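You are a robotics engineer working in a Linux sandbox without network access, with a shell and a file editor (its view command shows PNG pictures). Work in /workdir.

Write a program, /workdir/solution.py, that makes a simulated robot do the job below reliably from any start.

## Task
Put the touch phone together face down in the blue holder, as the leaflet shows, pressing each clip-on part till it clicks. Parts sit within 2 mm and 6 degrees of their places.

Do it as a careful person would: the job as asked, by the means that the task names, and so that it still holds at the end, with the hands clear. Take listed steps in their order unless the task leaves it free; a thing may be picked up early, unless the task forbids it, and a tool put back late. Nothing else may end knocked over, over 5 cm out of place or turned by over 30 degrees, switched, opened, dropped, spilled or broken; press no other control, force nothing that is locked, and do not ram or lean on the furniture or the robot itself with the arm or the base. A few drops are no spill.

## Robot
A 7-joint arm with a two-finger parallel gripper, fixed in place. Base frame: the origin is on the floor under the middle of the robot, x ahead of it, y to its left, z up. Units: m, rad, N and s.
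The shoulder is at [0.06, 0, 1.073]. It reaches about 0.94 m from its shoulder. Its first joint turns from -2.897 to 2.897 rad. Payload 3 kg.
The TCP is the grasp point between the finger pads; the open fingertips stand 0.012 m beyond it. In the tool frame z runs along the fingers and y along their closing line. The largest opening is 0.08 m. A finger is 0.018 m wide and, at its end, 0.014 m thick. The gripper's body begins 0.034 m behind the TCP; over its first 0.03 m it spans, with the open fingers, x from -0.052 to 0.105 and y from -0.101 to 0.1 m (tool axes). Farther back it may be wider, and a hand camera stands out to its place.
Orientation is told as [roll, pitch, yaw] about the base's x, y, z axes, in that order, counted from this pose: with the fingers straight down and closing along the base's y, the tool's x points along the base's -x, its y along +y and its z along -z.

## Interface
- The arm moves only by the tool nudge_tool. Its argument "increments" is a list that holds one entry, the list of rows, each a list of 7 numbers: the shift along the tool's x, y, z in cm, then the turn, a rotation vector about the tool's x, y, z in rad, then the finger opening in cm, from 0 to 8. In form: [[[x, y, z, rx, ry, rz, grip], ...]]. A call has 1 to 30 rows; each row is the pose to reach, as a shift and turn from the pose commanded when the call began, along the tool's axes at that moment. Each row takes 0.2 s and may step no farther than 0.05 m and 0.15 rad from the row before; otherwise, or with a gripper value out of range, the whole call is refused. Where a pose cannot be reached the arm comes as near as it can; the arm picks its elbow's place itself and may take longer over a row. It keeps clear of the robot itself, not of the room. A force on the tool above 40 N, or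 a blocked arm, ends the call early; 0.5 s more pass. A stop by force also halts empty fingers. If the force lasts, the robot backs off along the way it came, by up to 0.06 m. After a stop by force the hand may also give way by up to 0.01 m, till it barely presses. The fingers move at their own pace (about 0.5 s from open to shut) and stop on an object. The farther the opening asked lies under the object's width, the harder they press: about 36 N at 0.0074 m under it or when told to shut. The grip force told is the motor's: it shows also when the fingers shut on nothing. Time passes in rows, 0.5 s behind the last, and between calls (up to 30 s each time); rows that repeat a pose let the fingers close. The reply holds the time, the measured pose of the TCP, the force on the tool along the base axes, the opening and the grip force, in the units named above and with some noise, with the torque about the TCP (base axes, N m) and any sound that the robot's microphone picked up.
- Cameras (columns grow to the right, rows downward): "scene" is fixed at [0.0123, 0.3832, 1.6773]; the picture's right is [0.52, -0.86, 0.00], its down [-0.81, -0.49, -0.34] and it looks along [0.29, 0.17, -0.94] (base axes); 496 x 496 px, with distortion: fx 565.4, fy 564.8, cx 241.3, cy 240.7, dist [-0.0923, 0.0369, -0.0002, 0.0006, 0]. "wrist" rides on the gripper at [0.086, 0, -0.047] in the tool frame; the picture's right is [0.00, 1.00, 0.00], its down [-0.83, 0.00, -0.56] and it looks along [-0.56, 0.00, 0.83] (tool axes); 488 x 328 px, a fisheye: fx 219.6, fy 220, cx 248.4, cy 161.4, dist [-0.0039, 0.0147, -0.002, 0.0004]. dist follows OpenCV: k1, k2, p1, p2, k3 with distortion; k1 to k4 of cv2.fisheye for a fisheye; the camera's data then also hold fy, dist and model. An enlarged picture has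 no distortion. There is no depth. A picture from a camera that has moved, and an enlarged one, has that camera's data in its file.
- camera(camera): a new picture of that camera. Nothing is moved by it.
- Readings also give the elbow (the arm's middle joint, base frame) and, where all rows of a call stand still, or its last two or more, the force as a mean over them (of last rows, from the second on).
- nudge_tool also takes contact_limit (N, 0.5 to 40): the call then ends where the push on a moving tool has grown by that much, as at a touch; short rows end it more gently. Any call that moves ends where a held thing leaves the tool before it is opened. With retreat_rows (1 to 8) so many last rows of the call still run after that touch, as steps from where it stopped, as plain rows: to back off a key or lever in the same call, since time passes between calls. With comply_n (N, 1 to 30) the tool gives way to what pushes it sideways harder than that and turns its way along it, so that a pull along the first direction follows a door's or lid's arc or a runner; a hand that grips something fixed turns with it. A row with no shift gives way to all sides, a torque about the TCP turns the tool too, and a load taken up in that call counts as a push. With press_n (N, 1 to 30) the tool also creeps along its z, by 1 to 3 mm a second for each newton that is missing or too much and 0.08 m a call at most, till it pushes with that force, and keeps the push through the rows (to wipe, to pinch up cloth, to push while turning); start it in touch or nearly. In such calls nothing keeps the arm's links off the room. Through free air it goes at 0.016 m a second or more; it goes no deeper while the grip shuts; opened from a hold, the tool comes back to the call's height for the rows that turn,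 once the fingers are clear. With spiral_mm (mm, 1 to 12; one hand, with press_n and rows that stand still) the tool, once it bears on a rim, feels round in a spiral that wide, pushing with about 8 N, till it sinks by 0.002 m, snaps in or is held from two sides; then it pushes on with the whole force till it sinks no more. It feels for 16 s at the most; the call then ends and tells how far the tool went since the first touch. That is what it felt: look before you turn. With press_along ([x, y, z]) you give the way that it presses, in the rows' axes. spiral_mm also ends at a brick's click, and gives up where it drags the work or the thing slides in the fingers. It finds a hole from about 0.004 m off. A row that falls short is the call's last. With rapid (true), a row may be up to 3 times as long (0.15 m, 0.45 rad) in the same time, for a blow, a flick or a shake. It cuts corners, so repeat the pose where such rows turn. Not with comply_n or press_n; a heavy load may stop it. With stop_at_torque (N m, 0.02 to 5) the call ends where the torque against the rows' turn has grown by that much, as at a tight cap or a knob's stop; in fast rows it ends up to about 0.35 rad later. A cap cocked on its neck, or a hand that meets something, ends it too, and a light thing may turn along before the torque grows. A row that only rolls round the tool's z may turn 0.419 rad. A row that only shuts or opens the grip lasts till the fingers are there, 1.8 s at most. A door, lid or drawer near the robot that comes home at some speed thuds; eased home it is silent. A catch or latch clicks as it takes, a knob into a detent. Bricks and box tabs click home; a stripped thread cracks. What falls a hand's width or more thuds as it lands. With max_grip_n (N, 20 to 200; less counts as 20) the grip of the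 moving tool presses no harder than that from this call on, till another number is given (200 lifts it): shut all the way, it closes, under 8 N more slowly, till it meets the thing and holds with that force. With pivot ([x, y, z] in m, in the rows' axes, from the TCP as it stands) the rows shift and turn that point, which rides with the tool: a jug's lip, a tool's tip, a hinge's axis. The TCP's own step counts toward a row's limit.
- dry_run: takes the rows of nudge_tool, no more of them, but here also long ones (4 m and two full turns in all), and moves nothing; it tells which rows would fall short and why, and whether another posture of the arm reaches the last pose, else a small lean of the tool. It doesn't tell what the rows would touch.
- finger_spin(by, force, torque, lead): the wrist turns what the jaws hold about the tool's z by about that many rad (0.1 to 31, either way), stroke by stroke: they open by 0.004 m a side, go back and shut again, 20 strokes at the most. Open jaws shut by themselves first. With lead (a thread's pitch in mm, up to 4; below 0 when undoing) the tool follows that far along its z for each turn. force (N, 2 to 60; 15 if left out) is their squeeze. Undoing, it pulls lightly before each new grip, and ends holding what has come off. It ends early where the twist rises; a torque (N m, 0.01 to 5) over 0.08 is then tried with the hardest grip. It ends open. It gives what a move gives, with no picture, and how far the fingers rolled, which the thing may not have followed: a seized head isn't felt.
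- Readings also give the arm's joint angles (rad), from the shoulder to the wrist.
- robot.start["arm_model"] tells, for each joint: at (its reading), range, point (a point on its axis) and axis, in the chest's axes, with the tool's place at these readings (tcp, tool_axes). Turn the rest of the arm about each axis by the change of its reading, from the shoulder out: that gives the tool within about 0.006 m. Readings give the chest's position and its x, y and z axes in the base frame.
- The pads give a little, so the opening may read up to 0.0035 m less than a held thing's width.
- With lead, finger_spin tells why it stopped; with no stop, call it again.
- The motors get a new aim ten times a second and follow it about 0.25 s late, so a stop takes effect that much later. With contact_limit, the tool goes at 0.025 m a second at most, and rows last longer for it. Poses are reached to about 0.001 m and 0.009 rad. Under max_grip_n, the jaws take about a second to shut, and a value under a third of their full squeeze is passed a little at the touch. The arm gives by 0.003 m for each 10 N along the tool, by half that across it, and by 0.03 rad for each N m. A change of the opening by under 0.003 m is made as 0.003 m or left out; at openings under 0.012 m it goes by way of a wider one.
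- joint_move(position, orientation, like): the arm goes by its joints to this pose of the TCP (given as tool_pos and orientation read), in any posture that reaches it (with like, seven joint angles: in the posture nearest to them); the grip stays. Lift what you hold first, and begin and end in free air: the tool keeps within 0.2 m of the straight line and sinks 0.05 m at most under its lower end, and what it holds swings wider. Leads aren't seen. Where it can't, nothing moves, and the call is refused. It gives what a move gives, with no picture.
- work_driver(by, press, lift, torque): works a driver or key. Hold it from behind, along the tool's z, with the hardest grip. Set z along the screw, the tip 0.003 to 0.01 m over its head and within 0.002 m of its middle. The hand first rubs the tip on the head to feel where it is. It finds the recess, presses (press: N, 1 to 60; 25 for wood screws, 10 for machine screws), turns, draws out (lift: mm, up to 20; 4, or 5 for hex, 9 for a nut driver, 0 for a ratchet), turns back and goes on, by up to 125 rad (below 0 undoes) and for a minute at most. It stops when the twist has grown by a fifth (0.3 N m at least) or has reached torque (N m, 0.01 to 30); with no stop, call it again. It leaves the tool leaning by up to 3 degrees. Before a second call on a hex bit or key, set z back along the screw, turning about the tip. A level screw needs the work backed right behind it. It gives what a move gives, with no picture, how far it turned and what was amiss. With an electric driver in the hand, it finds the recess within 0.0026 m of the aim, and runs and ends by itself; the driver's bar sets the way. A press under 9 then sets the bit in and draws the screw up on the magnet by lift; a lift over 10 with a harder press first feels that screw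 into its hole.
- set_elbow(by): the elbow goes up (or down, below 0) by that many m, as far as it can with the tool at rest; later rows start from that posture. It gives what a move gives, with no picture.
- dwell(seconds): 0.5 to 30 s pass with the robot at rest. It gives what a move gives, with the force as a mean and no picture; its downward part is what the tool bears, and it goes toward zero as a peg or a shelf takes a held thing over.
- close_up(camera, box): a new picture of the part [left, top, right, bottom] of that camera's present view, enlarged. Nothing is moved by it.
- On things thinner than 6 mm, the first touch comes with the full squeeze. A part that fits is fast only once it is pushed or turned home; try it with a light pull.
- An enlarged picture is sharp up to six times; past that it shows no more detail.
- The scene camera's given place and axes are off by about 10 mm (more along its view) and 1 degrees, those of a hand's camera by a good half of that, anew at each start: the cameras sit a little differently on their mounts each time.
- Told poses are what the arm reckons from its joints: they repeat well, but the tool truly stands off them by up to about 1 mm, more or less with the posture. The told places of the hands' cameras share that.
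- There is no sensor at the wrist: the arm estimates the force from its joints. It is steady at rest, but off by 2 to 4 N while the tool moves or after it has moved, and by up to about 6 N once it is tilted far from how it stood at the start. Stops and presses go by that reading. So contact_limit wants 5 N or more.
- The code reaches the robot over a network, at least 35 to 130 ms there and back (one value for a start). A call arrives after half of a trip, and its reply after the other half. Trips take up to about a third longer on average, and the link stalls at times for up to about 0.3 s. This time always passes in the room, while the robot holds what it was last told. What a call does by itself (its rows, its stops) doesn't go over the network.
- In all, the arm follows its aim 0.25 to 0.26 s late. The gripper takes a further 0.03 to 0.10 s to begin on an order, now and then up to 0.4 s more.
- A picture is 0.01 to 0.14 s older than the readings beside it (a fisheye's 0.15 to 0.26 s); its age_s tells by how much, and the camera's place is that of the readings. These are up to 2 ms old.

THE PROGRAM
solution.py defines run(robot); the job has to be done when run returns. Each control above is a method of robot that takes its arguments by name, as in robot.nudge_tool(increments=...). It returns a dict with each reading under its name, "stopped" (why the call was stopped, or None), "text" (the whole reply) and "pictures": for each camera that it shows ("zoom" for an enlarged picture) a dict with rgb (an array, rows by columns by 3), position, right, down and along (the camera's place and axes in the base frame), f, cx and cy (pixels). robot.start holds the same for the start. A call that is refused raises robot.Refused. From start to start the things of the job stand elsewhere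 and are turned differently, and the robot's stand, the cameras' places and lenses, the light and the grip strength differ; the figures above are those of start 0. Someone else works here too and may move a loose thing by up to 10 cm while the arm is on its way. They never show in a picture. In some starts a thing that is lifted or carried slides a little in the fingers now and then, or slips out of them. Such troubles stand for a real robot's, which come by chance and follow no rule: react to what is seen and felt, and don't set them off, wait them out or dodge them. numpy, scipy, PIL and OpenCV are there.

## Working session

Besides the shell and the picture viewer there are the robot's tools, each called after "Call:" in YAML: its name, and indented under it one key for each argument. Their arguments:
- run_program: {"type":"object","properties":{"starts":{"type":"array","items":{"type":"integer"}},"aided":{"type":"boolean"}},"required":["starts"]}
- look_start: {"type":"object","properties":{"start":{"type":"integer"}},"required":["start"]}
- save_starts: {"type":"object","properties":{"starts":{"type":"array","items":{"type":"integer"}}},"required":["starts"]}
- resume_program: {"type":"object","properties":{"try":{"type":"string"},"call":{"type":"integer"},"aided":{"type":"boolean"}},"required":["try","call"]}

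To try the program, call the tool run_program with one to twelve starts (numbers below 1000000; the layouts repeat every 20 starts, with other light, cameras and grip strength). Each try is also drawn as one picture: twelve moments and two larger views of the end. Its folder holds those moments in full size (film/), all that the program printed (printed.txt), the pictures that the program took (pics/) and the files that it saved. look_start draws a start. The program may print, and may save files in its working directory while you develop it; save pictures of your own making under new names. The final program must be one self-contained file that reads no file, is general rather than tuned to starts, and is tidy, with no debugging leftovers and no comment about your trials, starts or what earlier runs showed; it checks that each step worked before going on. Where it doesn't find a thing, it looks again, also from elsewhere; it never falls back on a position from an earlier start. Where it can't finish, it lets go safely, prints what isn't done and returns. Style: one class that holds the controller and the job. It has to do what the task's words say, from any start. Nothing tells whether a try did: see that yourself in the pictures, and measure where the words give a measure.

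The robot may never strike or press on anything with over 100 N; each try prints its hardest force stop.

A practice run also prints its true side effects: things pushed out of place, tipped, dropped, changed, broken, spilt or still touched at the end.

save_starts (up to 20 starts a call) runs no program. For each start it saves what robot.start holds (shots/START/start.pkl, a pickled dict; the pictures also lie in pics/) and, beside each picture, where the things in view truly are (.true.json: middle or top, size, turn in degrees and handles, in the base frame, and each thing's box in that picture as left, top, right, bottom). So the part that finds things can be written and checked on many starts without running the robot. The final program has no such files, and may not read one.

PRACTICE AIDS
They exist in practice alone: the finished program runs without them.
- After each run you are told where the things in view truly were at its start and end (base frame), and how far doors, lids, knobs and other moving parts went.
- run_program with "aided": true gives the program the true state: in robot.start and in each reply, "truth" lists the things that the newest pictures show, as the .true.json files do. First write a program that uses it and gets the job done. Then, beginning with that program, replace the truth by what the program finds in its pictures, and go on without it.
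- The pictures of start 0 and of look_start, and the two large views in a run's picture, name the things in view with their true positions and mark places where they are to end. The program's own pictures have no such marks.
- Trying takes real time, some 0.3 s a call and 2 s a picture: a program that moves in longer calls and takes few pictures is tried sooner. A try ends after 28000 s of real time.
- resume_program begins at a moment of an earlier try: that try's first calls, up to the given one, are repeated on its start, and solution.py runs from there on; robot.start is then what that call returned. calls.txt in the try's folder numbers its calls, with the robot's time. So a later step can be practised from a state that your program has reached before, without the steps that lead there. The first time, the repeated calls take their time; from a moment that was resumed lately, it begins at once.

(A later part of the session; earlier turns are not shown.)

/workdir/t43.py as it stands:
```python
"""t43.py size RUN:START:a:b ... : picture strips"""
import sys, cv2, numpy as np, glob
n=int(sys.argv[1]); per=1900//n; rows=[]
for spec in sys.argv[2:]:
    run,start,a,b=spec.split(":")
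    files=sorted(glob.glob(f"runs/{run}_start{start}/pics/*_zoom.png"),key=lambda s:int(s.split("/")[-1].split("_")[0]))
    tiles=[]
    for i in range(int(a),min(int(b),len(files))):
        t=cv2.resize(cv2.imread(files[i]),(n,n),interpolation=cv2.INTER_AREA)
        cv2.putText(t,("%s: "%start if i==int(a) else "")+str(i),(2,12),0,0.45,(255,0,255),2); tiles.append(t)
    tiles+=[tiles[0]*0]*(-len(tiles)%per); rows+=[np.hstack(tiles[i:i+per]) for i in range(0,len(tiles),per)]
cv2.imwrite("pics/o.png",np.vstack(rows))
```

View /workdir/pics/o.png

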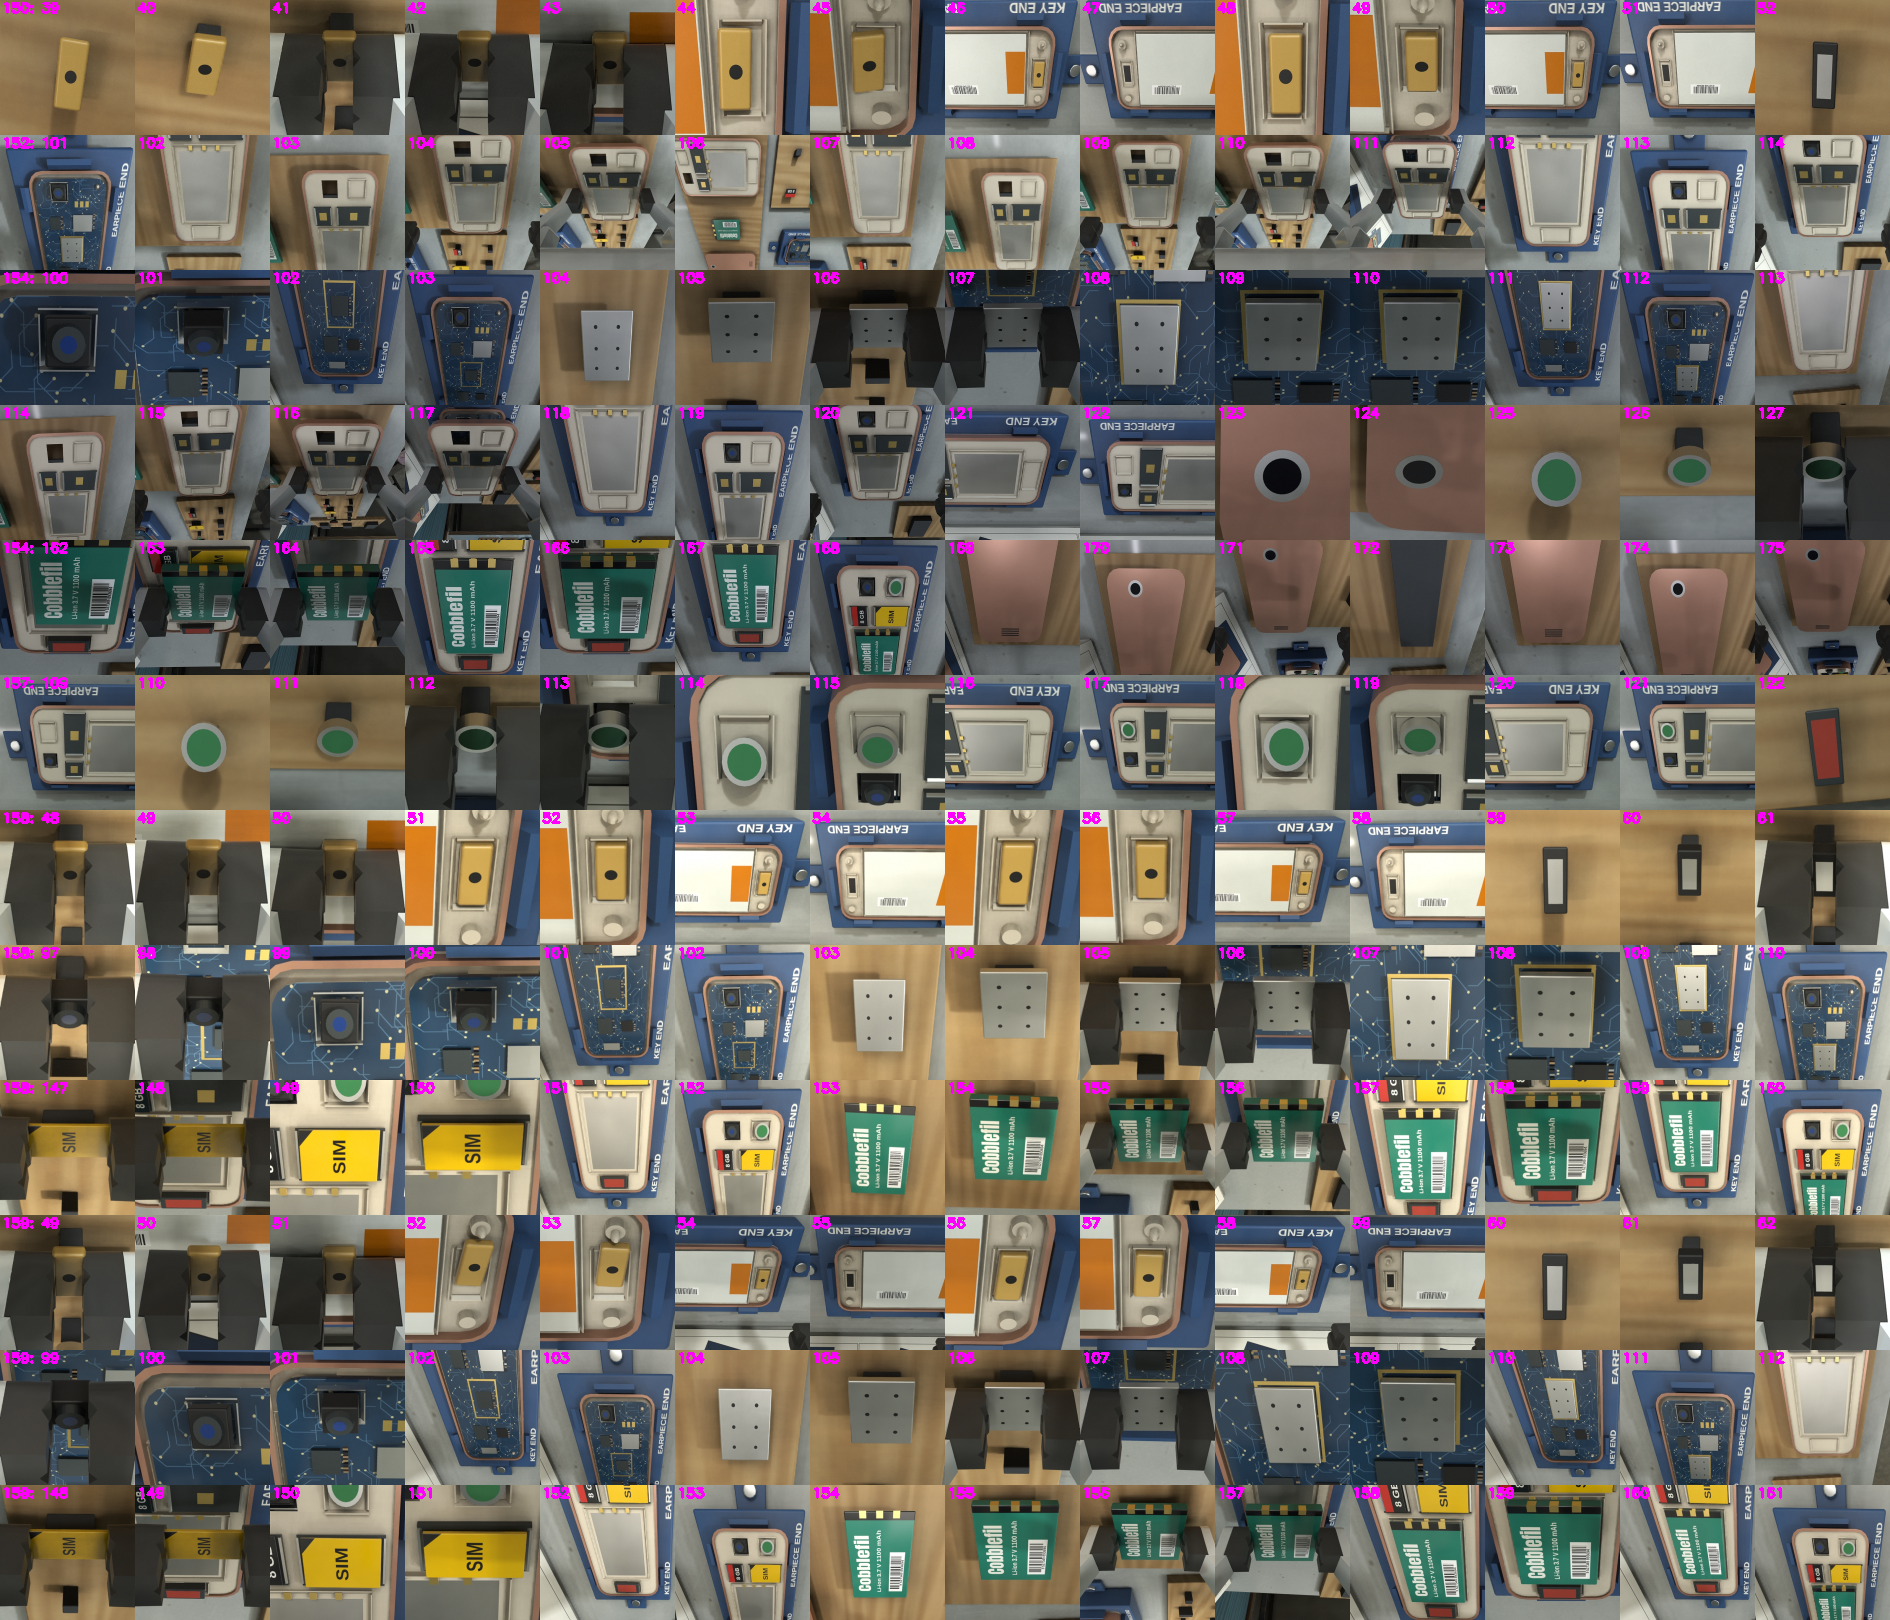

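```bash
cd /workdir && python3 t43.py 230 043:154:94:102 043:154:157:165 043:152:104:112 042:149:104:112; for s in 043_start154 043_start152 042_start149; do echo $s; grep -B2 -A2 dwell runs/$s/calls.txt | awk '{printf "%s:%s ", $1, $4} /--/{print ""}'; echo; done; cmp solution.py runs/043_start150/solution.py && cmp solution.py runs/042_start140/solution.py && echo same-file; cat runs/04[23]_start*/printed.txt | sort | uniq -c
```

```text
043_start154
74:nudge_tool 75:close_up 76:dwell 77:close_up 78:nudge_tool --: 
210:nudge_tool 211:close_up 212:dwell 213:close_up 214:nudge_tool --: 
326:nudge_tool 327:close_up 328:dwell 329:close_up 330:nudge_tool --: 
484:nudge_tool 485:close_up 486:dwell 487:close_up 488:nudge_tool --: 
499:nudge_tool 500:nudge_tool 501:dwell 502:nudge_tool 503:nudge_tool 
043_start152
155:nudge_tool 156:close_up 157:dwell 158:close_up 159:nudge_tool --: 
278:nudge_tool 279:close_up 280:dwell 281:close_up 282:nudge_tool --: 
323:nudge_tool 324:nudge_tool 325:dwell 326:nudge_tool 327:nudge_tool 
042_start149
157:nudge_tool 158:close_up 159:dwell 160:close_up 161:nudge_tool --: 
273:nudge_tool 274:close_up 275:dwell 276:close_up 277:nudge_tool --: 
321:nudge_tool 322:nudge_tool 323:dwell 324:nudge_tool 325:nudge_tool 
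same-file
     20 The phone is put together.
```

View /workdir/pics/o.png

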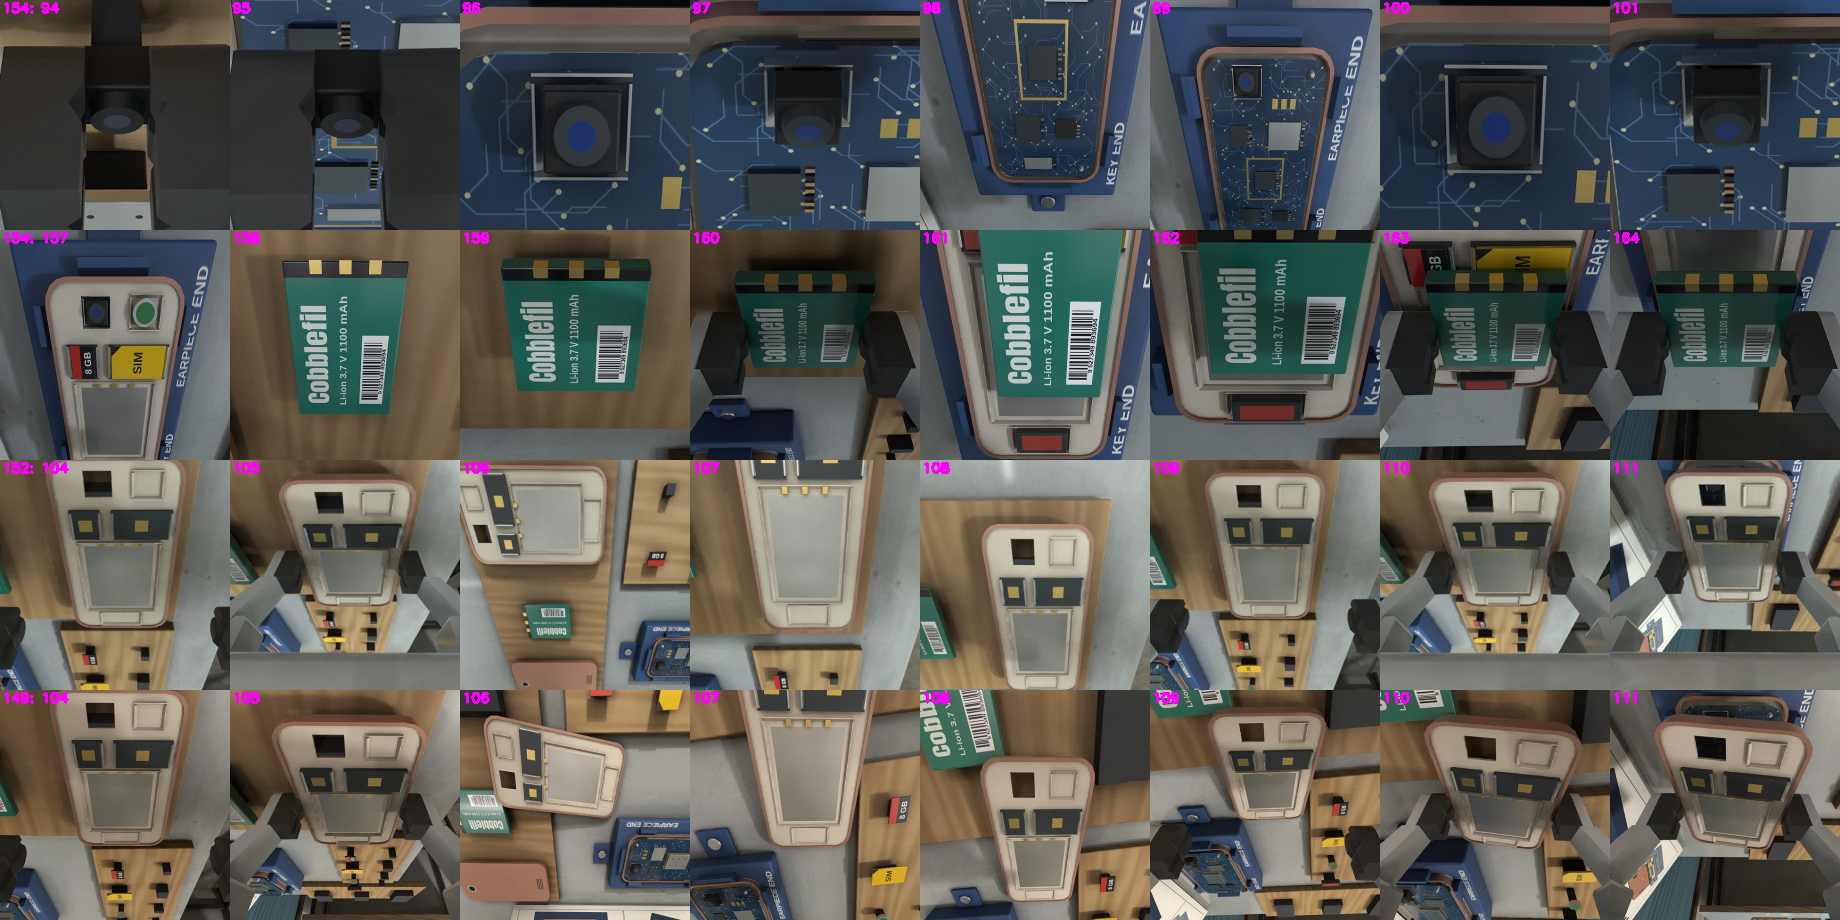

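```bash
cd /workdir; for d in runs/04[23]_start*; do awk -v s=${d##*start} '{if (p=="dwell" && $4!="close_up") n++; p=$4} END{printf "%s:%d ", s, n}' $d/calls.txt; done; echo; cmp solution.py src/final_v12.py && echo final-in-place
```

```text
140:1 141:0 142:0 143:0 144:0 145:0 146:0 147:0 148:0 149:1 150:0 151:0 152:1 153:0 154:1 155:0 156:0 157:0 158:0 159:0 
final-in-place
```

View /workdir/runs/043_start154/film.png

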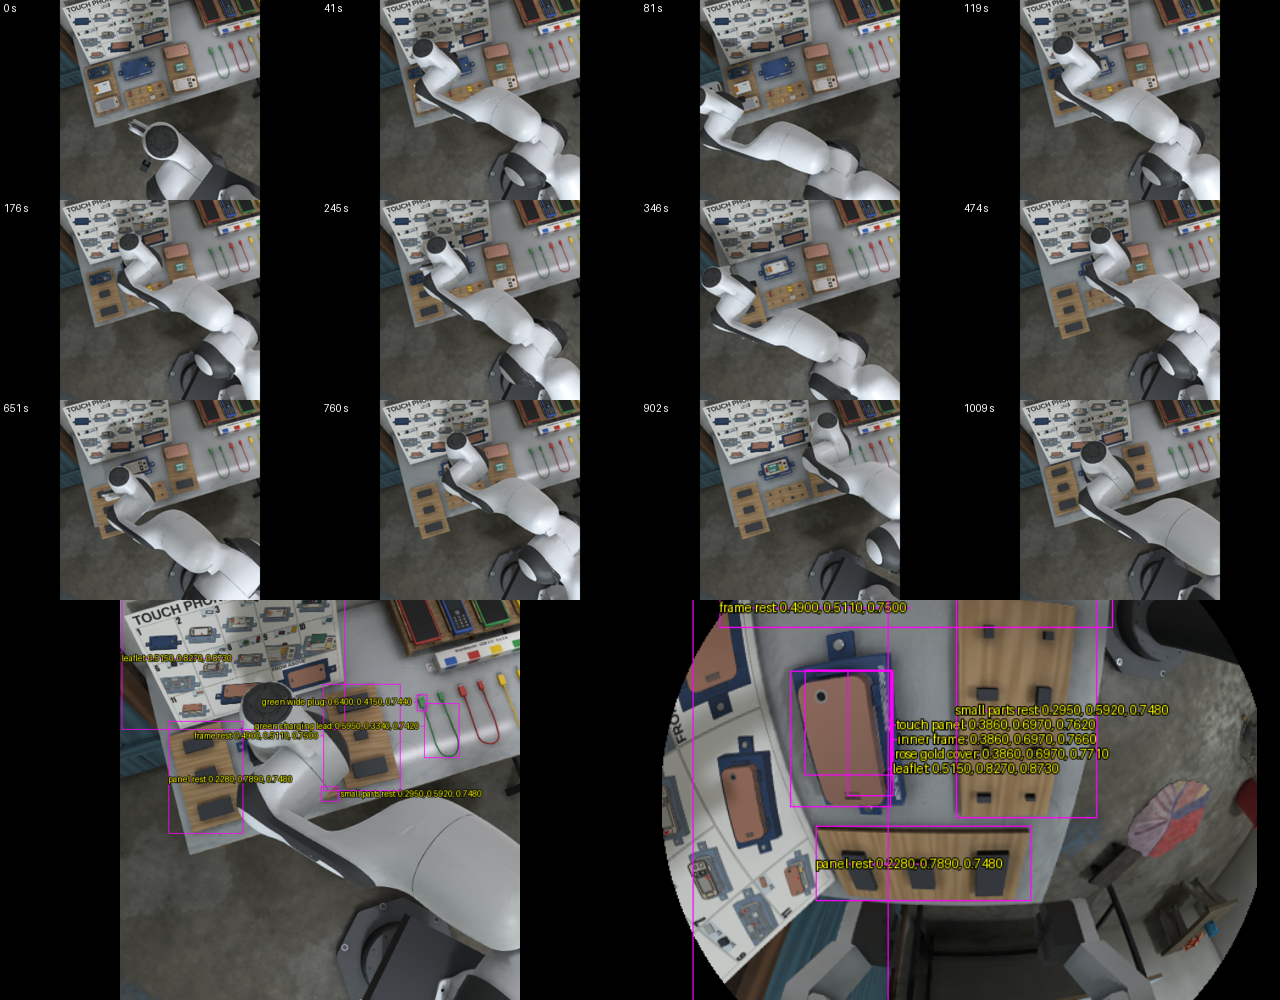

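```bash
cd /workdir && awk '{if ($4=="close_up") k++; if (p=="dwell" && $4!="close_up") print "call", $1, "after picture", k-1; p=$4}' runs/042_start140/calls.txt | tee /tmp/k; k=$(awk '{print $5}' /tmp/k); python3 t43.py 230 042:140:$((k-3)):$((k+13))
```

```text
call 94 after picture 34
```

View /workdir/pics/o.png

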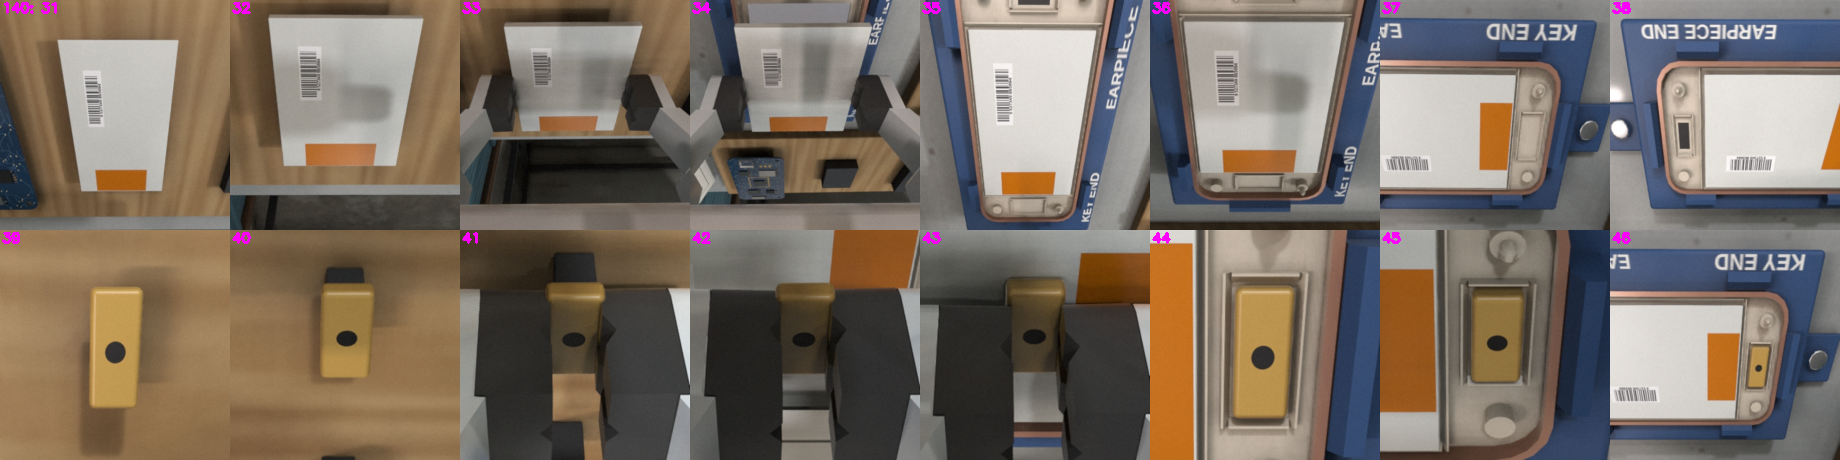

